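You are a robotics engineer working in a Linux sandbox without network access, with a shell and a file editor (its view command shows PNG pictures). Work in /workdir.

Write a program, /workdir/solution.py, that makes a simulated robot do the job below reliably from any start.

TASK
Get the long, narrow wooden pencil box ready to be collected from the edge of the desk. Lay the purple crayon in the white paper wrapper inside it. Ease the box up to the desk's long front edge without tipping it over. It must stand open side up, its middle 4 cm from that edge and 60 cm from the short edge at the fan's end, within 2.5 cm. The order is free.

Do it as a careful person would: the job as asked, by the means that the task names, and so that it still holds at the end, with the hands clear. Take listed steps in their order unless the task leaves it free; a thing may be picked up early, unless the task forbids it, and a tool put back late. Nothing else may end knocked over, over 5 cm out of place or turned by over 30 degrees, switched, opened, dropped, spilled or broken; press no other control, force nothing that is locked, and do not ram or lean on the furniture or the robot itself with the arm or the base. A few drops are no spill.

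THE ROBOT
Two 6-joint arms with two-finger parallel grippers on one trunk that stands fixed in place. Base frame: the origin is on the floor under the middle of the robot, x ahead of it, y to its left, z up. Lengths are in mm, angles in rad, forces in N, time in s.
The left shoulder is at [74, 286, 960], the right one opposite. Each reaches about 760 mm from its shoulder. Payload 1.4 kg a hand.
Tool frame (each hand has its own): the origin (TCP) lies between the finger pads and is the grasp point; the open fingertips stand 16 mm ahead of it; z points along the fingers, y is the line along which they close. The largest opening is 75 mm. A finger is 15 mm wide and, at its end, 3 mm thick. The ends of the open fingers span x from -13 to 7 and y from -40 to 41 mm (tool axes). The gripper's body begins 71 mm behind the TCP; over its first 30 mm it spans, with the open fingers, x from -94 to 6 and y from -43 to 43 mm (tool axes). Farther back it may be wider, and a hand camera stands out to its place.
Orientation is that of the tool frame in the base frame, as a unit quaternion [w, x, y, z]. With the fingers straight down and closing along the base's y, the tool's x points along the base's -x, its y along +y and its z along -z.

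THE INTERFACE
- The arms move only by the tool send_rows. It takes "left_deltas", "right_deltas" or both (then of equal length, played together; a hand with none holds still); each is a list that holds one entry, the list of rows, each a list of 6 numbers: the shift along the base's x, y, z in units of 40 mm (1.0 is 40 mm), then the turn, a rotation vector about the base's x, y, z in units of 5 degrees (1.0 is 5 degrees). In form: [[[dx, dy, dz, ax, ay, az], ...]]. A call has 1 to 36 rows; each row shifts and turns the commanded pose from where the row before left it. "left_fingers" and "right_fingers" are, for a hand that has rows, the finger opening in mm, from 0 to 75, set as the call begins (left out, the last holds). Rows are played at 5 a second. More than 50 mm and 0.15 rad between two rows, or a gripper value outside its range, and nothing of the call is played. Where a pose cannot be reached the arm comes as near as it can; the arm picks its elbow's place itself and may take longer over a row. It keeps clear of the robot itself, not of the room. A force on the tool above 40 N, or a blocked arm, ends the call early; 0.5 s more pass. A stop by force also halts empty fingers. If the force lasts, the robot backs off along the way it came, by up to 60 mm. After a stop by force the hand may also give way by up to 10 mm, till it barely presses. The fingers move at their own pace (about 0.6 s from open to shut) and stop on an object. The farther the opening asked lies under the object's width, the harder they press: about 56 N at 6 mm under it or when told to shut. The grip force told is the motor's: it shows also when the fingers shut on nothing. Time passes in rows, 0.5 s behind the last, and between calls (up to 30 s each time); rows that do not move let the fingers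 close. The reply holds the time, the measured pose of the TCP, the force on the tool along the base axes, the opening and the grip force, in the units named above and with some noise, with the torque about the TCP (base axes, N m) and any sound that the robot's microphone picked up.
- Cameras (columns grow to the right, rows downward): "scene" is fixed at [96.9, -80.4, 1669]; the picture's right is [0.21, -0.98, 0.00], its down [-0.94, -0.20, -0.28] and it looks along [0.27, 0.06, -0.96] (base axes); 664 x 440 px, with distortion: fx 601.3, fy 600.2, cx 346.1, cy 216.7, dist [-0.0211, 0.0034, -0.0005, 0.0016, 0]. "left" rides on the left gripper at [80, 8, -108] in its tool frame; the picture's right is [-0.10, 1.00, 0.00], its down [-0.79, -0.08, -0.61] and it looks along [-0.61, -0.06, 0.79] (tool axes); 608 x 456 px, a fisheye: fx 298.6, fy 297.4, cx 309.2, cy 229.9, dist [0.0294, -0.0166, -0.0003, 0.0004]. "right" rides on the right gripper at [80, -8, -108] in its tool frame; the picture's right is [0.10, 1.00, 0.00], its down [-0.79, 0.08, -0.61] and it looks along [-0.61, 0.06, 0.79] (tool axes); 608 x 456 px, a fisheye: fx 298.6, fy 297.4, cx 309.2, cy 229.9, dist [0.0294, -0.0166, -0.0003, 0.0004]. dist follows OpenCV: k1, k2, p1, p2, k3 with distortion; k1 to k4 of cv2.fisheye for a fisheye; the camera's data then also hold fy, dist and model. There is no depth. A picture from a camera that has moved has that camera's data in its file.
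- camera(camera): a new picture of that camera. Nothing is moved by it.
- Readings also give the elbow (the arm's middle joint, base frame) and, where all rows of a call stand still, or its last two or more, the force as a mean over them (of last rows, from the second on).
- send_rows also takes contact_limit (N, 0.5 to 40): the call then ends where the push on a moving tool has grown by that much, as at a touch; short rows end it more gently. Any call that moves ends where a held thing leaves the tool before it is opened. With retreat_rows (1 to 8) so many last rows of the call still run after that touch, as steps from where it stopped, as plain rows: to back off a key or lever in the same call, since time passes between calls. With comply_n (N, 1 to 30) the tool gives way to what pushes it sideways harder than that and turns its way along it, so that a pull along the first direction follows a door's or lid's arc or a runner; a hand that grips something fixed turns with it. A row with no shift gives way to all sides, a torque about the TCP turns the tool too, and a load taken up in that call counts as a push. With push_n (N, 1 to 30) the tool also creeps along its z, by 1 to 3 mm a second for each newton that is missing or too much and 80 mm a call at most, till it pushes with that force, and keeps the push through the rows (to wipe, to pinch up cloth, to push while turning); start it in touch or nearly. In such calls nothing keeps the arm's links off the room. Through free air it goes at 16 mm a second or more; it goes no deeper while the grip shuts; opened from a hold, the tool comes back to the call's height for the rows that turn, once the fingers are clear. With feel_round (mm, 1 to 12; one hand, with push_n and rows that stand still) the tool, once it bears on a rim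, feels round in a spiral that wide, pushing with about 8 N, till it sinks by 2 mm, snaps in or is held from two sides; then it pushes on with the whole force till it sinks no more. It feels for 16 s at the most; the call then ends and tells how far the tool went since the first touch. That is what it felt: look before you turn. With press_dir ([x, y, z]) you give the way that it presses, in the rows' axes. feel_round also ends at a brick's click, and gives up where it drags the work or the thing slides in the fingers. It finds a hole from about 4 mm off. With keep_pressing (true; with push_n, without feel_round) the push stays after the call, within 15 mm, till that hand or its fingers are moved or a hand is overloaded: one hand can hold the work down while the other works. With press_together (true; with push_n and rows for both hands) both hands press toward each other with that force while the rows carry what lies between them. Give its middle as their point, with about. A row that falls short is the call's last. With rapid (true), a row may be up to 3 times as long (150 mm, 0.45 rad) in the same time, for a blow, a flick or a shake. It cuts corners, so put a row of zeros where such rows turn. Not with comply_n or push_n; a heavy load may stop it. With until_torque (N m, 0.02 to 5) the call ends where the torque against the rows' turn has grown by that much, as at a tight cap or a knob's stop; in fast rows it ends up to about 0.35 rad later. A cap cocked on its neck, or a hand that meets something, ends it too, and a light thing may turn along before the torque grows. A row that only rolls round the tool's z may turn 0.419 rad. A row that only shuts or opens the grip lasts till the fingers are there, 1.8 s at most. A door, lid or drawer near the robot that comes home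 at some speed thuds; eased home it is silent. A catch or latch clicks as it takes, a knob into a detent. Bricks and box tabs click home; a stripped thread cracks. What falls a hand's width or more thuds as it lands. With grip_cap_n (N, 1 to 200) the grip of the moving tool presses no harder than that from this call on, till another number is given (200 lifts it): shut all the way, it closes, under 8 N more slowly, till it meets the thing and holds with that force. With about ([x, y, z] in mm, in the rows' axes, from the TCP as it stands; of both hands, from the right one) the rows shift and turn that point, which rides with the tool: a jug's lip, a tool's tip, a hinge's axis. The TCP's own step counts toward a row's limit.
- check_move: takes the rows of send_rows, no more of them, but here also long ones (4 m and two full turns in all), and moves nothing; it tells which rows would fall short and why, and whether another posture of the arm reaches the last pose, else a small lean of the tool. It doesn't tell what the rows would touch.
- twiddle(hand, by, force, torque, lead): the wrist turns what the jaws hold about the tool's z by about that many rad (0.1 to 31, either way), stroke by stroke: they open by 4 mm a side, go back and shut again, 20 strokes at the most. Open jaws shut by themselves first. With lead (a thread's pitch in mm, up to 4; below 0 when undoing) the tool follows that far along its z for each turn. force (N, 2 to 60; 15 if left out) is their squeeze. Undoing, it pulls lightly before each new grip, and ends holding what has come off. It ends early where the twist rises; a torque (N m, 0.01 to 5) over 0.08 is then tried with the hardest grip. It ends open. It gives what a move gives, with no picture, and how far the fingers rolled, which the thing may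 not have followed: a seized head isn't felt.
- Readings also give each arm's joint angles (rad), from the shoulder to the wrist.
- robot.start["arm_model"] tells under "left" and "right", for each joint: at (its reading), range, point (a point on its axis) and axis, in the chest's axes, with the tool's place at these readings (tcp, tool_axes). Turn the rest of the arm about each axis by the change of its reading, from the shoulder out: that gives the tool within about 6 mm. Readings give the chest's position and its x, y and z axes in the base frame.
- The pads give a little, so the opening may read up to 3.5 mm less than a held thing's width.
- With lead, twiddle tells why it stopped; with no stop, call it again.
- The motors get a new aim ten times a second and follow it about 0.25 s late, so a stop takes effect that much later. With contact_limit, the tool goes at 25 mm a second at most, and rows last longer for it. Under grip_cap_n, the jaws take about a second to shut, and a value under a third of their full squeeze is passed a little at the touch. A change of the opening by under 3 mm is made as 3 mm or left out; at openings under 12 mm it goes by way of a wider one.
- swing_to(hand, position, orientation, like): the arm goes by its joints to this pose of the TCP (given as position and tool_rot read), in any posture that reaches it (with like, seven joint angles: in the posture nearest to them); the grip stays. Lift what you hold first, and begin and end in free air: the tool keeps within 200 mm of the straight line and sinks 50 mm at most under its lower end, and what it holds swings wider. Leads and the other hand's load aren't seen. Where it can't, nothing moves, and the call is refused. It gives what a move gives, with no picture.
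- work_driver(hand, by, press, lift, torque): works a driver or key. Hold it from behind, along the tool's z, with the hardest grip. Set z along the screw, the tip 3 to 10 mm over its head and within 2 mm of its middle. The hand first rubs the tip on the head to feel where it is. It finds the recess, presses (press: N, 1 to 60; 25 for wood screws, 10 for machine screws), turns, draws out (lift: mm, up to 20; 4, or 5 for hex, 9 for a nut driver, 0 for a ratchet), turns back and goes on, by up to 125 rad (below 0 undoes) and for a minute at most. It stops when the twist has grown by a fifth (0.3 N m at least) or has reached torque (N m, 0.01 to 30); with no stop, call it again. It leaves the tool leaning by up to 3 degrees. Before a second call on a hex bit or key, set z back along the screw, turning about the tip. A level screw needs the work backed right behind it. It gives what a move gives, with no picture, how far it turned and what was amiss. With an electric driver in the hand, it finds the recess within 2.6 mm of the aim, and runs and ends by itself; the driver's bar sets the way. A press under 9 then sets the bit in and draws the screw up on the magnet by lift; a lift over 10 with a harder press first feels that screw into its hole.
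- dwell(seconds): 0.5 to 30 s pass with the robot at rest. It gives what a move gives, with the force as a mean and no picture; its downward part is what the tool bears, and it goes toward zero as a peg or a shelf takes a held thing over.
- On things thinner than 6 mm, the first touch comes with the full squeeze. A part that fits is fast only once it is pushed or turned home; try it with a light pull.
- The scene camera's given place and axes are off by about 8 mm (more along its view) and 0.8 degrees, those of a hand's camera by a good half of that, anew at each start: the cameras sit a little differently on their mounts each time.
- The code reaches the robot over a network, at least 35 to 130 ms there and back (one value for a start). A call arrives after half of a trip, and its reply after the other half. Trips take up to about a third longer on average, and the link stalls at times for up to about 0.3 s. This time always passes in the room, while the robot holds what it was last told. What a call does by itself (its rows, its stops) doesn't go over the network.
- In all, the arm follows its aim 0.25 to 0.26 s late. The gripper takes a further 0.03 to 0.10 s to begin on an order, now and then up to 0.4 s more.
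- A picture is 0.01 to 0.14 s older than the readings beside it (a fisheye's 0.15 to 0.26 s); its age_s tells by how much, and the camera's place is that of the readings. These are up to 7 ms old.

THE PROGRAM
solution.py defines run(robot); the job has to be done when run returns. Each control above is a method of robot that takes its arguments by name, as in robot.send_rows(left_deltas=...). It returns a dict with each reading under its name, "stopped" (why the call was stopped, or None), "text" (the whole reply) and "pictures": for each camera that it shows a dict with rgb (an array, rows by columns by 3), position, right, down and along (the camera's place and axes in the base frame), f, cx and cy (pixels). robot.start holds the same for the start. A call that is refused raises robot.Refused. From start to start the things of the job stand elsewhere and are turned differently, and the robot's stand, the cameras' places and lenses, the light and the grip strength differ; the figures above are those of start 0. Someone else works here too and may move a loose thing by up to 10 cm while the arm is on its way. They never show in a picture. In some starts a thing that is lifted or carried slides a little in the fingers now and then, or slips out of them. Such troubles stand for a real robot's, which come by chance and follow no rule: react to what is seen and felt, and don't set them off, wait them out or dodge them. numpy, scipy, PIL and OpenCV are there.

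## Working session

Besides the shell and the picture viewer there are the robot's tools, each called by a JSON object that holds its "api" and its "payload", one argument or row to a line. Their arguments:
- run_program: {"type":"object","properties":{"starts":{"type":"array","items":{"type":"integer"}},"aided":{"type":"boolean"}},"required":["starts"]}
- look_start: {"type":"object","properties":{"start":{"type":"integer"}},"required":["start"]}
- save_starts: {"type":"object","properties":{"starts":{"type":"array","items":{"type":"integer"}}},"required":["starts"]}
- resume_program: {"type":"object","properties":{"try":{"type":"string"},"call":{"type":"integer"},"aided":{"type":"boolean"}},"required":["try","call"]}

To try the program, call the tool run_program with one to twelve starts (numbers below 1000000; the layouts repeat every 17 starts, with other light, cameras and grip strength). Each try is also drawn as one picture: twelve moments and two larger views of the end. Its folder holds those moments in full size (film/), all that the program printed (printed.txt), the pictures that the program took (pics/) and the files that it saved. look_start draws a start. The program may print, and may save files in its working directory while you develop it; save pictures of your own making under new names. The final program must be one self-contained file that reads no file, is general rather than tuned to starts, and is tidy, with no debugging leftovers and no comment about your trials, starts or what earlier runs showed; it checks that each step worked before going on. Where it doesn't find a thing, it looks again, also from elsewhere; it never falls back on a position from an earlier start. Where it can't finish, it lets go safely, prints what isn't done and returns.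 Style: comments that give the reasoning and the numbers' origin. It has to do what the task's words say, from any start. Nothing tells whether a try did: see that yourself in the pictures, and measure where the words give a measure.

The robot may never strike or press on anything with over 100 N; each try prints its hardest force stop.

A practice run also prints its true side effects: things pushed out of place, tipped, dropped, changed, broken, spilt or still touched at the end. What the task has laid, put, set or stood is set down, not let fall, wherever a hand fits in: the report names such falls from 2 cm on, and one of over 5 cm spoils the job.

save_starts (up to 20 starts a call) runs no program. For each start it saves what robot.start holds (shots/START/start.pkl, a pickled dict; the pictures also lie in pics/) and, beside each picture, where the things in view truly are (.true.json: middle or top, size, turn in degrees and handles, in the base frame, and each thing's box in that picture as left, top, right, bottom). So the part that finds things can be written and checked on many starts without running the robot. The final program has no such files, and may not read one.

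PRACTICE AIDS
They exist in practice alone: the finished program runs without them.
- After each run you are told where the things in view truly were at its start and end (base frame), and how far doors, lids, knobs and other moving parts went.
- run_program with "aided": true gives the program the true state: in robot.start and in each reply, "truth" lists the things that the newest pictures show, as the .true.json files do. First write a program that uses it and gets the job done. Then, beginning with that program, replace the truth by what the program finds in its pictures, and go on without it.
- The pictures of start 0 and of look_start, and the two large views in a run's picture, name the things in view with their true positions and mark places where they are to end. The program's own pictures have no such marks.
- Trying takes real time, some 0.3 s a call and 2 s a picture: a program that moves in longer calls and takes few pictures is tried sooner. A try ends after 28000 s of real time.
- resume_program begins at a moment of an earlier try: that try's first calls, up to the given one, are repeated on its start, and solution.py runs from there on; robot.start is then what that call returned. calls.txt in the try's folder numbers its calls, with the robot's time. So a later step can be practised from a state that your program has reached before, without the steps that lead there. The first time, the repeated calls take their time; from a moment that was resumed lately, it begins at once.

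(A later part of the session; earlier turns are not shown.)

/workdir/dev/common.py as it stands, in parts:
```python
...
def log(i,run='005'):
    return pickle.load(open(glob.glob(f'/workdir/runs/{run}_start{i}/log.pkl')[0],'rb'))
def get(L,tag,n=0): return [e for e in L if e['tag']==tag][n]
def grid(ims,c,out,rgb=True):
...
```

View /workdir/dev/m1.png

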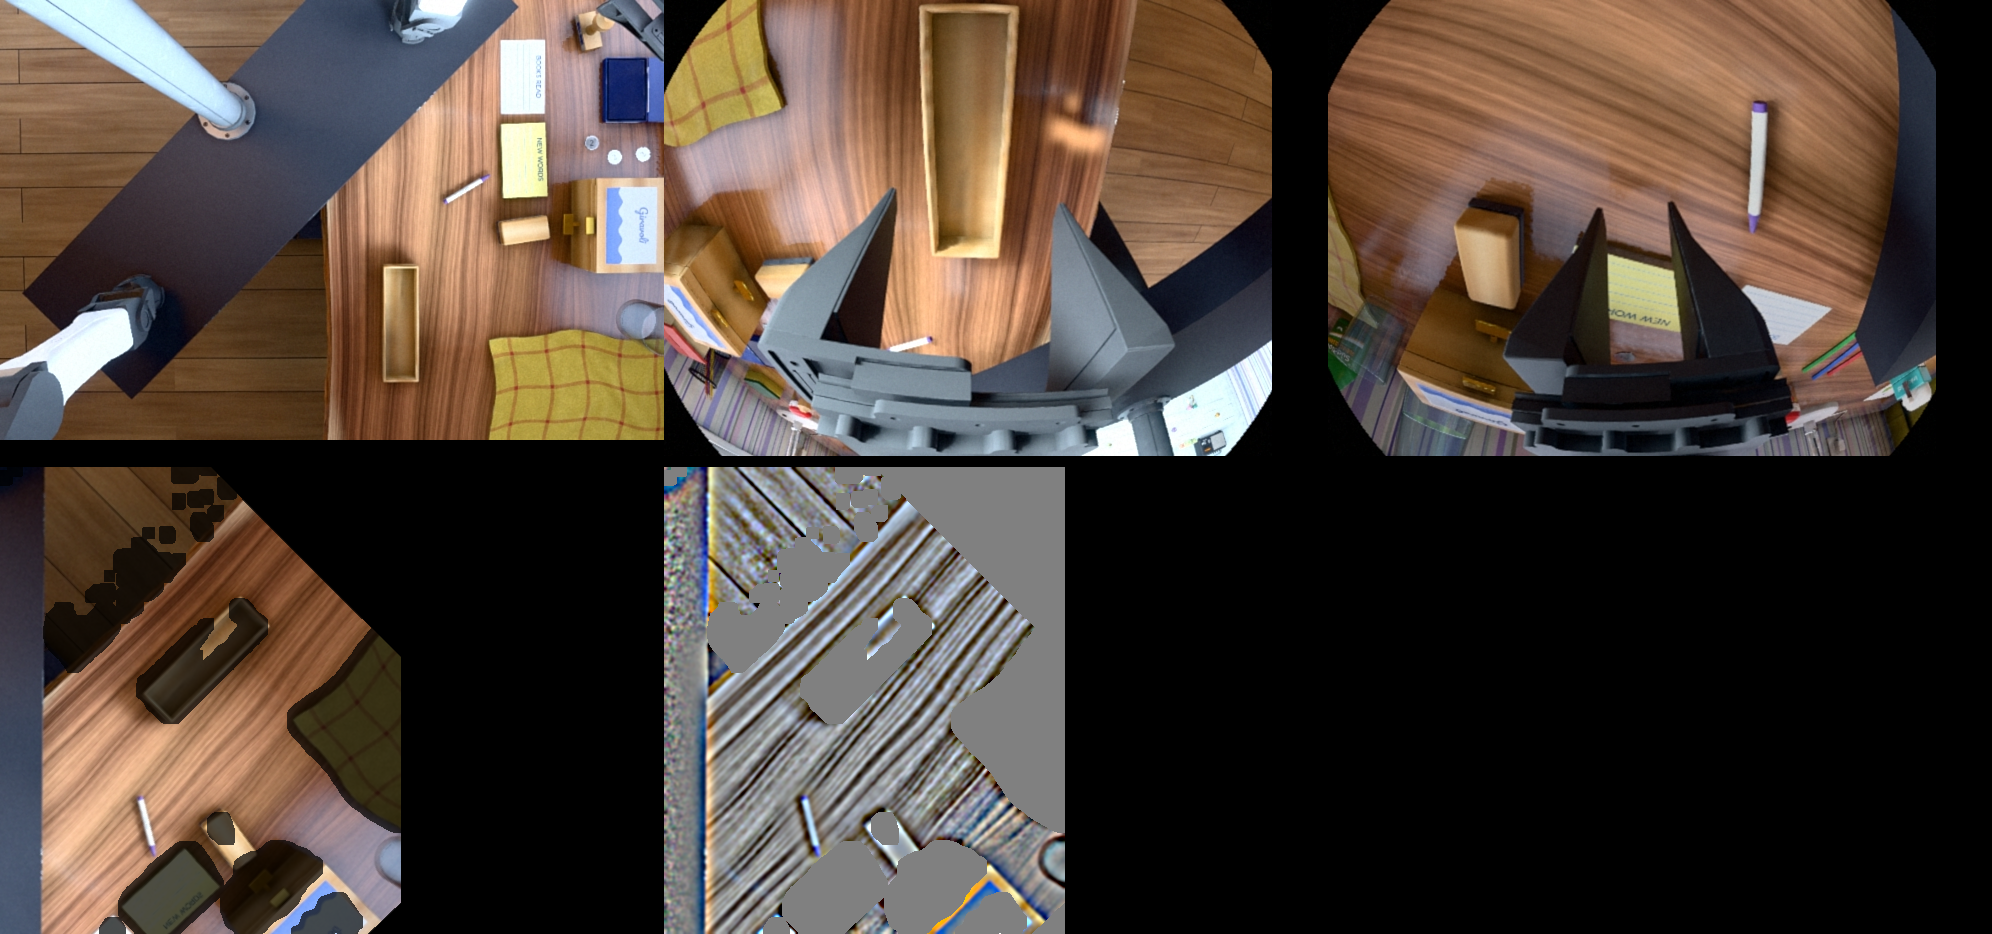

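```bash
cd /workdir; ls; ls dev; wc -l dev/*.py; cat dev/kin.py; cat dev/collect.py
```

```text
dev
pics
runs
shots
solution.py
start0
__pycache__
a.txt
b.txt
collect.py
common.py
fing.pkl
fing.py
kin.py
m1.png
m2.png
mont.py
o1.py
sum.py
t_hand.py
t_scene.py
vis.py
   75 dev/collect.py
   48 dev/common.py
   76 dev/fing.py
   49 dev/kin.py
   14 dev/mont.py
   16 dev/o1.py
   11 dev/sum.py
   33 dev/t_hand.py
    9 dev/t_scene.py
  191 dev/vis.py
  522 total
import numpy as np
from scipy.spatial.transform import Rotation
def rot(v): return Rotation.from_rotvec(v).as_matrix()
def attitude(heading,pitch=0.0,roll=0.0):
    angles=np.stack(np.broadcast_arrays(heading,roll,-np.asarray(pitch)),-1)
    return Rotation.from_euler('ZXY',angles).as_matrix()@np.diag([-1.,1,-1])
class Chain:
    def __init__(self,model,chest):
        use=[i for i,(lo,hi) in enumerate(model['range']) if hi>lo]
        self.use=use
        self.at=np.array(model['at'])[use]; self.range=np.array(model['range'])[use]
        self.point=np.array(model['point'])[use]+chest; self.axis=np.array(model['axis'])[use]
        self.axis/=np.linalg.norm(self.axis,axis=1)[:,None]
        self.tcp=np.array(model['tcp'])+chest
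        self.tool=Rotation.from_matrix(np.array(model['tool_axes']).T).as_matrix()
    def forward(self,q):
        R=np.tile(np.eye(3),(len(q),1,1));t=np.zeros((len(q),3));ax=[];pt=[]
        for j in range(6):
            ax.append(R@self.axis[j]);pt.append(R@self.point[j]+t)
            R=R@rot((q[:,j]-self.at[j])[:,None]*self.axis[j])
            t=pt[-1]-R@self.point[j]
        return R@self.tcp+t,R@self.tool,np.stack(ax,1),np.stack(pt,1)
    def solve(self,P,Rs):
        q=np.tile(self.at,(len(P),1))
        for _ in range(30):
            p,R,ax,pt=self.forward(q)
            e=np.hstack([(P-p)/300,Rotation.from_matrix(Rs@R.transpose(0,2,1)).as_rotvec()])
            J=np.concatenate([np.cross(ax,p[:,None]-pt)/300,ax],2)
            dq=np.linalg.solve(J@J.transpose(0,2,1)+1e-3*np.eye(6),J@e[...,None])[...,0]
            q=q+dq*np.minimum(1,0.4/(np.abs(dq).max(1,keepdims=True)+1e-9))
            q[:,:5]=np.clip(q[:,:5],*self.range[:5].T)
        q[:,5]=(q[:,5]+np.pi)%(2*np.pi)-np.pi
        room=np.minimum(q-self.range[:,0],self.range[:,1]-q)
        return q,np.where(np.linalg.norm(e,axis=1)<0.005,1,0)[:,None]*(room+1)-1
if __name__=='__main__':
    from common import *
    import time
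    s=load(0);c=Chain(s['arm_model']['left'],np.array(s['chest position']))
    q=np.array([[0.695, 0.648,  1.801, 0.7, 1.569, 1.028],[-0.525, 0.091,  1.574, 1.47, 1.578, -0.522]])
    print(c.forward(q)[0])
    t=time.time()
    r=np.arange(300,640,20)
    for z in (778,850,900):
      for pitch in (0,10,20,30):
        for hd in (0,45,90):
            P=np.stack([60+r,300+0*r,z+0*r],1).astype(float);Rs=attitude(np.radians(hd)+0*r,np.radians(pitch))
            q,m=c.solve(P,Rs)
            print(z,pitch,hd,np.round(m.min(1),2)[6:])
    print(time.time()-t)
import sys; sys.path.insert(0,'/workdir/dev')
import numpy as np,pickle,itertools
from kin import *
def qR(q): return Rotation.from_quat([q[1],q[2],q[3],q[0]]).as_matrix()
def wrap(a): return (a+np.pi)%(2*np.pi)-np.pi
class Arm:
    def __init__(s,robot,side,st):
        s.robot=robot;s.side=side;s.st=st
        s.chain=Chain(robot.start['arm_model'][side],np.array(robot.start['chest position']))
        s.base=s.chain.point[0]
    def pose(s):
        r=s.st['r'];return np.array(r[s.side+'_position']),qR(r[s.side+'_tool_rot'])
    def ang(s,p,R):
        h,r,pi=Rotation.from_matrix(R@np.diag([-1.,1,-1])).as_euler('ZXY')
        az=np.arctan2(*(p-s.base)[1::-1])
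        return np.array([az+wrap(h-az),-pi,r])
    def move(s,p,R,step=30,fingers=None,**kw):
        p0,R0=s.pose();a0=s.ang(p0,R0);a1=s.ang(p,R)
        n=int(max(1,np.ceil(np.linalg.norm(p-p0)/step),np.ceil(np.linalg.norm(a1-a0)/0.11)))
        t=np.linspace(0,1,n+1)[:,None]
        P=p0+t*(p-p0);Rs=attitude(*(a0+t*(a1-a0)).T)
        rows=np.hstack([np.diff(P,axis=0)/40,np.degrees(Rotation.from_matrix(Rs[1:]@Rs[:-1].transpose(0,2,1)).as_rotvec())/5]).tolist()+[[0]*6]*2
        if fingers is not None: kw[s.side+'_fingers']=fingers
        for k in range(0,len(rows),36):
            r=s.robot.send_rows(**{s.side+'_deltas':[rows[k:k+36]]},**kw);s.st['r']=r
        p1,R1=s.pose()
        print(s.side,'t',r['time'],np.round(p),'err',np.round(p1-p,1),np.round(np.degrees(Rotation.from_matrix(R1@R.T).as_rotvec()),1),'F',r[s.side+'_force'],r['stopped'],r['text'].split('chest axes')[1][60:])
def run(robot):
    st={'r':robot.start};LOG=[]
    A={h:Arm(robot,h,st) for h in ('left','right')}
    T={}
    def upd(r): T.update({t['name']+('T' if 'top' in t else ''):t for t in r['truth']})
    upd(robot.start)
    def pic(c,tag):
        r=robot.camera(camera=c);upd(r)
        LOG.append(dict(tag=tag,cam=c,pic=r['pictures'][c],truth=dict(T),read={k:v for k,v in st['r'].items() if k not in('pictures','truth')}))
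    park={'left':np.array([250,480,1000.]),'right':np.array([250,-480,1000.])}
    for h in A: A[h].move(park[h],attitude(0.))
    pic('scene','clear');pic('left','park');pic('right','park')
    d=T['walnut deskT'];a=np.radians(d['yaw']);c=np.array(d['top'],float);U=np.array([np.cos(a),np.sin(a),0]);V=np.array([-np.sin(a),np.cos(a),0])
    R=A['right']
    for (u,v,h,pitch,dh) in [(-650,-640,330,20,0),(-560,-500,330,10,0),(-700,-560,330,25,-10)]:
        cam=c+u*U+v*V+[0,0,h];Rt=attitude(a+np.radians(dh),np.radians(pitch))
        for k in range(30):
            p=cam-Rt@[80,-8,-108]
            q,m=R.chain.solve(p[None],Rt[None])
            if m.min()>0.1: break
            cam=cam+(R.base+[0,0,100]-cam)*0.03
        print('survey',k,np.round([(cam-c)@U,(cam-c)@V,cam[2]-760]))
        R.move(p,Rt);pic('right','survey')
    R.move(park['right'],attitude(0.))
    def choose(pos,yaw,hands):
        C=[(h,f,pi,ro) for h in hands for f in (0,np.pi) for pi in np.radians([0,10,20,30]) for ro in np.radians([0,-10,10,-20,20])]
        best=None
        for h in hands:
            Ch=np.array([x[1:] for x in C if x[0]==h]);Rs=attitude(yaw+Ch[:,0],Ch[:,1],Ch[:,2])
            m=np.min([A[h].chain.solve(np.tile([pos[0],pos[1],z],(len(Ch),1)).astype(float),Rs)[1].min(1) for z in (778,880)],0)
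            cost=np.where(m>0.15,Ch[:,1]+2*np.abs(Ch[:,2])-np.minimum(m,0.4),99);k=cost.argmin()
            if best is None or cost[k]<best[0]: best=(cost[k],h,Rs[k],np.degrees(Ch[k]))
        print('choose',best[0],best[1],best[3]);return A[best[1]],best[2]
    cr=T['crayon'];arm,Rt=choose(cr['centre'],np.radians(cr['yaw']),['left'])
    arm.move(np.array([*cr['centre'][:2],880.]),Rt,fingers=75);pic('left','crayon880')
    cr=T['crayon'];arm,Rt=choose(cr['centre'],np.radians(cr['yaw']),['left'])
    arm.move(np.array([*cr['centre'][:2],850.]),Rt,fingers=30);pic('left','crayon850')
    arm.move(np.array([*cr['centre'][:2],820.]),Rt,fingers=30);pic('left','crayon820')
    b=T['pencil box'];arm.move(np.array([*cr['centre'][:2],850.]),Rt,fingers=8)
    arm,Rt=choose(b['centre'],np.radians(b['yaw']),['left'])
    arm.move(np.array([*b['centre'][:2],830.]),Rt,fingers=0);pic('left','box830')
    p,_=arm.pose();arm.move(np.array([300,300,940.]),attitude(0.),fingers=75);arm.move(park['left'],attitude(0.))
    pic('scene','clear2')
    b=T['pencil box'];arm,Rt=choose(b['centre'],np.radians(b['yaw']),['right'])
    arm.move(np.array([*b['centre'][:2],880.]),Rt,fingers=75);pic('right','box880')
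    b=T['pencil box']
    arm.move(np.array([*b['centre'][:2],825.]),Rt,fingers=75);pic('right','box825')
    pickle.dump(LOG,open('log.pkl','wb'))
```

```bash
cd /workdir; cat dev/vis.py; cat dev/common.py
```

```text
import copy
import cv2
import numpy as np
from scipy.ndimage import map_coordinates
from scipy.optimize import minimize
from scipy.spatial.transform import Rotation
DESK_Z=760.
BOX_LENGTH,BOX_WIDTH,BOX_HEIGHT,BOX_WALL=200.,60.,30.,4.
CRAYON_LENGTH,CRAYON_WIDTH=92.,8.
FINGER=np.array([[-45,0.9,-30.4],[-5.4,0.1,16],[6.3,0.2,16],[6.6,2.7,16],[6.4,7.6,-11],[6.4,24.3,-51],[9,23.1,-62.7]])
def rot(v): return Rotation.from_rotvec(v).as_matrix()
def unit(a): return np.array([np.cos(a),np.sin(a)])
def blur(image,sigma): return cv2.GaussianBlur(image,(0,0),sigma)

class View:
    def __init__(self,picture):
        self.lens=picture
        self.rgb=picture['rgb'].astype(np.float32)
        self.position=np.array(picture['position'],float)
        self.axes=Rotation.from_matrix(np.array([picture[k] for k in('right','down','along')]).T).as_matrix()
        self.free=np.ones(self.rgb.shape[:2],np.float32)
    def moved(self,shift,turn=(0,0,0)):
        other=copy.copy(self);other.position=self.position+shift;other.axes=rot(turn)@self.axes
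        return other
    def project(self,points):
        x,y,z=np.moveaxis((points-self.position)@self.axes,-1,0)
        k=self.lens['dist']
        if self.lens['model']=='fisheye':
            r=np.hypot(x,y)+1e-9;t=np.arctan2(r,z);t2=t*t
            s=t*(1+t2*(k[0]+t2*(k[1]+t2*(k[2]+t2*k[3]))))/r
            a,b,seen=x*s,y*s,t<1.04
        else:
            x,y=x/np.maximum(z,1),y/np.maximum(z,1);r2=x*x+y*y
            s=1+r2*(k[0]+r2*(k[1]+r2*k[4]))
            a=x*s+2*k[2]*x*y+k[3]*(r2+2*x*x);b=y*s+2*k[3]*x*y+k[2]*(r2+2*y*y);seen=r2<1.5
        pixels=np.stack([self.lens['cx']+self.lens['f']*a,self.lens['cy']+self.lens['fy']*b],-1)
        return np.where(seen[...,None],pixels,-1000.)
    def flatten(self,grid,z):
        pixels=self.project(grid.points(z)).astype(np.float32)
        sigma=0.4*grid.step*self.lens['f']/(self.position[2]-z)/1.3
        rgb=cv2.remap(blur(self.rgb,max(sigma,0.3)),pixels,None,cv2.INTER_LINEAR)
        free=cv2.remap(self.free,pixels,None,cv2.INTER_LINEAR)>0.99
        return np.log(rgb+10),free
class Grid:
    def __init__(self,centre,heading,half_length,half_width,step):
        self.centre=np.array(centre[:2],float);self.heading=heading;self.step=step
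        self.along=step*np.arange(-round(half_length/step),round(half_length/step)+1)
        self.across=step*np.arange(-round(half_width/step),round(half_width/step)+1)
    def place(self,row,col):
        a=self.along[0]+self.step*np.asarray(col)[...,None];b=self.across[0]+self.step*np.asarray(row)[...,None]
        return self.centre+a*unit(self.heading)+b*unit(self.heading+np.pi/2)
    def points(self,z):
        xy=self.place(*np.indices((len(self.across),len(self.along))))
        return np.dstack([xy,np.full(xy.shape[:2],z)])

def detail(image,free,fine,coarse):
    w=free.astype(np.float32)[...,None]
    mean=lambda s:blur(image*w,s)/(blur(w,s)[...,None]+1e-4)
    d=(mean(fine)-mean(coarse))*w
    return d/np.sqrt(blur((d*d).mean(2),2*coarse)+0.01**2)[...,None]
def carried(view,points,change):
    """where desk points drawn by view fall if its pose changes (n,6) -> (n,m,2)"""
    rays=(points-view.position)@rot(change[:,3:]).transpose(0,2,1)
    eye=view.position+change[:,None,:3]
    return eye[...,:2]+rays[...,:2]*(DESK_Z-eye[...,2:])/np.minimum(rays[...,2:],-1)
def bare_wood(view,grid):
    image,free=view.flatten(grid,DESK_Z)
    hue=blur(image@YELLOW,4/grid.step)
    raised=(hue>view.wood+0.11)&free
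    size=2*int(8/grid.step)+1
    return image,free&(cv2.dilate(raised.astype(np.uint8),np.ones((size,size),np.uint8))==0)
def align(view,chart,drift,spread,step,reach,width,dbg=False):
    radius=min(np.sqrt(5*(view.position[2]-DESK_Z)*view.lens['f']),750)
    grid=Grid(view.position,0,radius+reach,radius+reach,step)
    seen,free=bare_wood(view,grid);known,there=bare_wood(chart,grid)
    seen=detail(seen,free,0.8,4);known=detail(known,there,0.8,4)
    h=12;m=int(reach/step)
    pts=[];tables=[]
    for r in range(h+m,free.shape[0]-h-m,h):
        for c in range(h+m,free.shape[1]-h-m,h):
            p=np.append(grid.place(r,c),DESK_Z);box=np.s_[r-h:r+h+1,c-h:c+h+1]
            if np.linalg.norm(p-view.position)<radius and free[box].mean()>0.5 and there[box].mean()>0.3:
                t=cv2.matchTemplate(known[r-h-m:r+h+m+1,c-h-m:c+h+m+1],seen[box],cv2.TM_CCORR)/(3*(2*h+1)**2)
                pts.append(p);tables.append(cv2.resize(t,None,fx=3,fy=3,interpolation=cv2.INTER_CUBIC))
    if len(pts)<8: return np.zeros(6),0.
    pts=np.array(pts);tables=np.maximum(np.array(tables),0)**2
    index=np.arange(len(pts))
    def score(change):
        at=((carried(view,pts,change)-pts[:,:2])/step+m)*3+1
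        return map_coordinates(tables,[np.broadcast_to(index,at.shape[:2]),at[...,1],at[...,0]],order=1).sum(1)
    rng=np.random.default_rng(0)
    cloud=rng.normal(size=(4000,6))*spread*width
    for it in range(25):
        fit=score(cloud)
        order=np.argsort(PW*(((cloud+drift)/spread)**2).sum(1)-fit)
        best=cloud[order[:50]]
        pick=lambda:best[rng.integers(50,size=400)]
        cloud=np.vstack([best,pick()+0.6*(pick()-pick())+rng.normal(size=(400,6))*spread*width*0.2*0.8**it])
    if dbg: print('   ',len(pts),np.round(best[0,:3],1),np.round(np.degrees(best[0,3:]),2),round(fit[order[0]],1))
    return best[0],fit[order[0]]
PW=0.05
def register(view,chart,dbg=False,spread=(14,0.055)):
    drift=np.zeros(6);spread=np.repeat(spread,3)
    for step,reach,width in((5,90,1),(3,30,0.4),(2,12,0.15)):
        change,q=align(view,chart,drift,spread,step,reach,width,dbg)
        view=view.moved(change[:3],change[3:]);drift+=change
    return view,q
def wood_hue(view,near):
    image,free=view.flatten(Grid(near,0,200,200,5),DESK_Z)
    free&=image[...,0]>image[...,2]+0.15
    return np.percentile((image@YELLOW)[free],25)

def finger_outline(opening,side):
    return FINGER*[1,side,1]+[0,side*opening/2,0]
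def mask_fingers(view,tcp,R,opening):
    blocked=np.zeros(view.free.shape,np.uint8)
    for side in(1,-1):
        o=np.vstack([finger_outline(opening,side),[[-40,side*(opening/2+24),-66],[-60,side*opening/2,-60]]])
        cv2.fillPoly(blocked,[view.project(tcp+o@R.T).round().astype(np.int32)],1)
    top=int(view.project(tcp+R@[9,0,-62])[1])
    blocked[top:,150:470]=1
    view.free=1-cv2.dilate(blocked,np.ones((9,9),np.uint8)).astype(np.float32)
def mount_error(view,tcp,R,opening):
    red=blur(np.log(view.rgb[...,0]+20),1.0)
    t=np.linspace(0.1,0.9,6)[:,None,None];pts=[];nrm=[]
    for side in(1,-1):
        o=tcp+finger_outline(opening,side)[:6]@R.T
        o[0]=(o[0]+o[1])/2
        p=(o[:-1]+t*np.diff(o,axis=0));a=view.project(p);b=view.project(p+0.01*np.diff(o,axis=0))-a
        b/=np.linalg.norm(b,axis=-1,keepdims=True)
        pts.append(p.reshape(-1,3));nrm.append((side*b[...,::-1]*[1,-1]).reshape(-1,2))
    pts=np.vstack(pts);nrm=np.vstack(nrm)
    def contrast(err,gap):
        a=view.project(pts-np.atleast_2d(err)[:,None]@R.T)
        g=lambda q:map_coordinates(red,[q[...,1],q[...,0]],order=1)
        return np.tanh((g(a+gap*nrm)-g(a-gap*nrm))/0.5).mean(1)
    c=np.mgrid[-13:13.1:1.3,-13:13.1:1.3,-15:15.1:2.5].reshape(3,-1).T
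    e=c[contrast(c,2.5).argmax()]
    c=e+np.mgrid[-2.4:2.5:.3,-1.5:1.6:.3,-3:3.1:.3].reshape(3,-1).T
    v=contrast(c,1.2)
    return c[v.argmax()],v.max()

class Strips:
    def __init__(self,image,free,step):
        w=free.astype(np.float32);self.step=step
        self.data=np.dstack([image*w[...,None],w]).astype(np.float32)
    def __call__(self,along,across,length,width):
        odd=lambda size:2*int(size/self.step/2)+1
        m=cv2.blur(self.data,(odd(length),odd(width)),borderType=cv2.BORDER_CONSTANT)
        m=cv2.warpAffine(m,np.float32([[1,0,-along/self.step],[0,1,-across/self.step]]),m.shape[1::-1])
        return np.where(m[...,3:]>0.3,m[...,:3]/np.maximum(m[...,3:],0.3),np.nan)
YELLOW=np.array([-0.6,1,-0.4],np.float32)
def box_score(strips,scale=1.):
    a,b=scale*(BOX_LENGTH-BOX_WALL)/2,scale*(BOX_WIDTH-BOX_WALL)/2
    ridge=lambda s:np.nan_to_num(np.tanh((s[1]-(s[0]+s[2])/2)[...,1]/0.25),nan=0.1)
    rims=[ridge([strips(x,s*b+d,60,3) for d in(-4.5,0,4.5)]) for s in(1,-1) for x in(-64,0,64)]
    ends=[ridge([strips(s*a+d,0,3,44) for d in(-4.5,0,4.5)]) for s in(1,-1)]
    inside=np.fmin(strips(-48,0,90,44)@YELLOW,strips(48,0,90,44)@YELLOW)
    around=np.nan_to_num([np.tanh((inside-strips(*s)@YELLOW)/0.12) for s in((0,55,200,14),(0,-55,200,14),(125,0,14,50),(-125,0,14,50))])
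    return (np.mean(rims,0)+np.mean(ends,0)+around.mean(0))/3
def crayon_score(strips):
    def contrast(x,length,colour,full,width=5):
        mid=strips(x,0,length,width)@colour
        return np.tanh((mid-np.fmax(strips(x,8,length,4)@colour,strips(x,-8,length,4)@colour))/full)
    blue=np.float32([0,0,1]);purple=np.float32([0,-1,1])
    white=np.array([contrast(x,22,blue,0.5) for x in(-29,-6,17)])
    white=np.nan_to_num(white,nan=0.15)
    pure=strips(-6,0,64,5)@purple
    ends=[]
    for x,length in((35,9),(-44,3)):
        e=strips(x,0,length,4)@purple
        ends.append(np.nan_to_num(np.tanh((e-np.fmax(pure,np.fmax(strips(x,9,length,4)@purple,strips(x,-9,length,4)@purple)))/0.4),nan=0.1))
    return 0.3*white.min(0)+0.2*white.mean(0)+0.35*ends[0]+0.15*ends[1]
def search(view,z,score,size,centre,radius,headings,step):
    best=(-np.inf,None,None)
    for h in headings:
        grid=Grid(centre,h,radius+size[0],radius+size[1],step)
        s=score(Strips(*view.flatten(grid,z),step))
        s[np.hypot(grid.along,grid.across[:,None])>radius]=-1
        r,c=np.unravel_index(s.argmax(),s.shape)
        if s[r,c]>best[0]: best=(s[r,c],grid.place(r,c),h)
    return best
def find_box(view,centre,radius,heading=None):
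    z=DESK_Z+BOX_HEIGHT;size=(140,70)
    hs=np.radians(np.arange(0,180,3.)) if heading is None else heading+np.radians(np.arange(-6,7,3.))
    q,c,h=search(view,z,box_score,size,centre,radius,hs,2.5)
    return search(view,z,box_score,size,c,5,h+np.radians(np.arange(-2.5,2.6,.5)),0.7)
def find_crayon(view,centre,radius,z=DESK_Z+4):
    size=(55,16)
    q,c,h=search(view,z,crayon_score,size,centre,radius,np.radians(np.arange(0,360,6.)),2)
    return search(view,z,crayon_score,size,c,6,h+np.radians(np.arange(-5,5.1,1)),0.5)
import pickle,json,sys,numpy as np,cv2
def load(i): return pickle.load(open(f'/workdir/shots/{i}/start.pkl','rb'))
def truth(i):
    T={}
    for c in ['scene','left','right']:
        for t in json.load(open(f'/workdir/shots/{i}/pics/000_{c}.true.json'))['things']:
            T[t['name']+('T' if 'top' in t else '')]=t
    return T
def project(p,P):
    P=np.asarray(P,float)
    d=P-np.asarray(p['position'])
    x=d@np.asarray(p['right']);y=d@np.asarray(p['down']);z=d@np.asarray(p['along'])
    k=p['dist']
    if p['model']=='fisheye':
        r=np.hypot(x,y)+1e-9;th=np.arctan2(r,z)
        t2=th*th
        td=th*(1+k[0]*t2+k[1]*t2**2+k[2]*t2**3+k[3]*t2**4)
        a=x/r*td;b=y/r*td
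        ok=th<1.25
    else:
        zz=np.maximum(z,1e-3);x=x/zz;y=y/zz;r2=x*x+y*y
        s=1+k[0]*r2+k[1]*r2**2+k[4]*r2**3
        a=x*s+2*k[2]*x*y+k[3]*(r2+2*x*x);b=y*s+k[2]*(r2+2*y*y)+2*k[3]*x*y
        ok=(z>0)&(r2<1.5)
    u=p['cx']+p['f']*a;v=p['cy']+p['fy']*b
    return np.stack([np.where(ok,u,-1e4),np.where(ok,v,-1e4)],-1)
def deskframe(T):
    d=T['walnut deskT'];a=np.radians(d['yaw'])
    return np.array(d['top'][:2]),np.array([np.cos(a),np.sin(a)]),np.array([-np.sin(a),np.cos(a)])
def ortho(p,c,U,V,ur,vr,res,z=760):
    # rows: u descending; cols: v descending
    us=np.arange(ur[1],ur[0],-res);vs=np.arange(vr[1],vr[0],-res)
    vv,uu=np.meshgrid(vs,us)
    P=np.dstack([c[0]+uu*U[0]+vv*V[0],c[1]+uu*U[1]+vv*V[1],np.full(uu.shape,z)])
    q=project(p,P).astype(np.float32)
    return cv2.remap(p['rgb'],q[...,0],q[...,1],cv2.INTER_LINEAR)
import glob
def log(i,run='005'):
    return pickle.load(open(glob.glob(f'/workdir/runs/{run}_start{i}/log.pkl')[0],'rb'))
def get(L,tag,n=0): return [e for e in L if e['tag']==tag][n]
def grid(ims,c,out,rgb=True):
    H=max(i.shape[0] for i in ims);W=max(i.shape[1] for i in ims)
    r=(len(ims)+c-1)//c
    M=np.zeros((r*H,c*W,3),np.uint8)
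    for k,im in enumerate(ims):
        if im.ndim==2: im=np.dstack([im]*3)
        M[k//c*H:k//c*H+im.shape[0],k%c*W:k%c*W+im.shape[1]]=np.clip(im,0,255)
    cv2.imwrite(out,M[:,:,::-1] if rgb else M)
```

```bash
cd /workdir; cat dev/t_hand.py dev/t_scene.py dev/mont.py dev/o1.py; ls runs | head -50; ls runs/005_start0
```

```text
from common import *
from vis import *
import time
def qR(q): return Rotation.from_quat([q[1],q[2],q[3],q[0]]).as_matrix()
M,D=pickle.load(open('fing.pkl','rb'))
def true_chart(L):
    e=get(L,'clear');v=View(e['pic']);T=e['truth']
    b=T['pencil box'];q,c,h=find_box(v,b['centre'],40,np.radians(b['yaw']))
    sc=np.arange(0.96,1.041,0.005)
    qs=[search(v,790,lambda s:box_score(s,k),(140,70),c,2,[h],0.35)[0] for k in sc]
    j=np.argmax(qs);k=sc[j]
    v=v.moved([0,0,(v.position[2]-790)*(1/k-1)])
    q,c,h=find_box(v,b['centre'],40,np.radians(b['yaw']))
    v.box=c;v.wood=wood_hue(v,c)
    return v,c-b['centre'][:2],k
for i in map(int,sys.argv[1:] if __name__=='__main__' else []):
    L=log(i);chart,off,k=true_chart(L);chart=chart.moved([-off[0],-off[1],0])
    print('==',i,'scale',round(k,3));err={}
    for e in L:
        if e['tag'] in('clear','clear2','park'): continue
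        h=e['cam'];r=e['read'];tcp=np.array(r[h+'_position']);R=qR(r[h+'_tool_rot']);o=r[h+'_opening']
        v=View(e['pic']);t=time.time();m=''
        if e['tag'] in('crayon880','box880') or h not in err:
            err[h],qm=mount_error(v,tcp,R,o);m=f'mount {np.round(err[h]-D[i,h][:3],1)} {qm:.2f}'
        v=v.moved(R@err[h]);mask_fingers(v,tcp,R,o)
        v.wood=wood_hue(v,chart.box);w,q=register(v,chart);t=time.time()-t
        dR=w.axes@v.axes.T;tcp2=w.position+dR@(tcp-v.position)
        T=e['truth'];b=T['pencil box'];s=''
        if e['tag'][:3] in('box','sur'):
            qb,c,hd=find_box(w,b['centre'],20,np.radians(b['yaw']));s=f"box {qb:.2f} {np.round(c-b['centre'][:2],1)} {(np.degrees(hd)-b['yaw']+90)%180-90:.1f}"
        else:
            b=T['crayon'];qb,c,hd=find_crayon(w,b['centre'],30);s=f"cr {qb:.2f} {np.round(c-b['centre'][:2],1)} {(np.degrees(hd)-b['yaw']+180)%360-180:.1f}"
        print(e['tag'],f'q {q:.2f} dtcp',np.round(tcp2-tcp),'dR',np.round(np.degrees(Rotation.from_matrix(dR).as_rotvec()),1),s,m,f'{t:.1f}s')
from common import *
from vis import *
import time
for i in range(12):
    e=get(log(i),'clear');v=View(e['pic']);T=e['truth']
    t=time.time();q,c,h=find_box(v,(380,30),330);t1=time.time()
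    q2,c2,h2=find_crayon(v,(380,100),330);t2=time.time()
    b=T['pencil box'];k=T['crayon']
    print(i,'box',round(q,2),np.round(c-b['centre'][:2],1),round((np.degrees(h)-b['yaw']+90)%180-90,1),'crayon',round(q2,2),np.round(c2-k['centre'][:2],1),round((np.degrees(h2)-k['yaw']+180)%360-180,1),round(t1-t,1),round(t2-t1,1))
import pickle,sys,numpy as np,cv2
cam=sys.argv[1]; out=sys.argv[2]; starts=[int(a) for a in sys.argv[3:]]
ims=[]
for i in starts:
    s=pickle.load(open(f'shots/{i}/start.pkl','rb'))
    im=s['pictures'][cam]['rgb'][:,:,::-1].copy()
    cv2.putText(im,str(i),(5,25),0,0.8,(0,255,0),2)
    ims.append(im)
H=max(i.shape[0] for i in ims);W=max(i.shape[1] for i in ims)
n=len(ims);c=3 if n>4 else 2;r=(n+c-1)//c
M=np.zeros((r*H,c*W,3),np.uint8)
for k,im in enumerate(ims):
    M[k//c*H:k//c*H+im.shape[0],k%c*W:k%c*W+im.shape[1]]=im
cv2.imwrite(out,M)
from common import *
ims=[]
cam=sys.argv[1]
for i in [int(a) for a in sys.argv[3:]]:
    s=load(i);T=truth(i);c,U,V=deskframe(T)
    res=2;ur=(-550,250);vr=(-1100,800)
    im=ortho(s['pictures'][cam],c,U,V,ur,vr,res)[:,:,::-1].copy()
    f=lambda u,v:(int((vr[1]-v)/res),int((ur[1]-u)/res))
    cv2.rectangle(im,f(360,720),f(-360,-720),(0,255,0),1)
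    cv2.line(im,f(-400,800),f(-400,-1100),(255,255,0),1)
    cv2.line(im,f(-550,-940),f(300,-940),(255,255,0),1)
    cv2.drawMarker(im,f(-360,-340),(0,255,0))
    cv2.putText(im,str(i),(5,25),0,0.8,(0,255,0),2)
    ims.append(im)
if len(ims)%2: ims.append(ims[0]*0)
cv2.imwrite(sys.argv[2],np.vstack([np.hstack(ims[k:k+2]) for k in range(0,len(ims),2)]))
002_start2
003_start12
004_start0
005_start0
005_start1
005_start10
005_start11
005_start2
005_start3
005_start4
005_start5
005_start6
005_start7
005_start8
005_start9
calls.txt
film
film.png
log.pkl
pics
printed.txt
solution.py
```

View /workdir/start0/pics/000_scene.png

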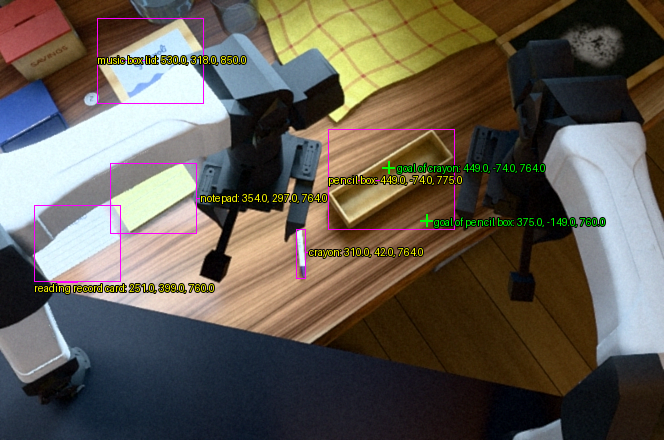

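```bash
cd /workdir/dev; cat > m.py <<'E'
from common import *
ims=[]
for i in [0,2,6]:
    L=log(i)
    ims.append(get(L,'clear')['pic']['rgb'])
    for n in (0,1): ims.append(get(L,'survey',n)['pic']['rgb'])
grid(ims,3,'m1.png')
E
python3 m.py
```

```text
(no output)
```

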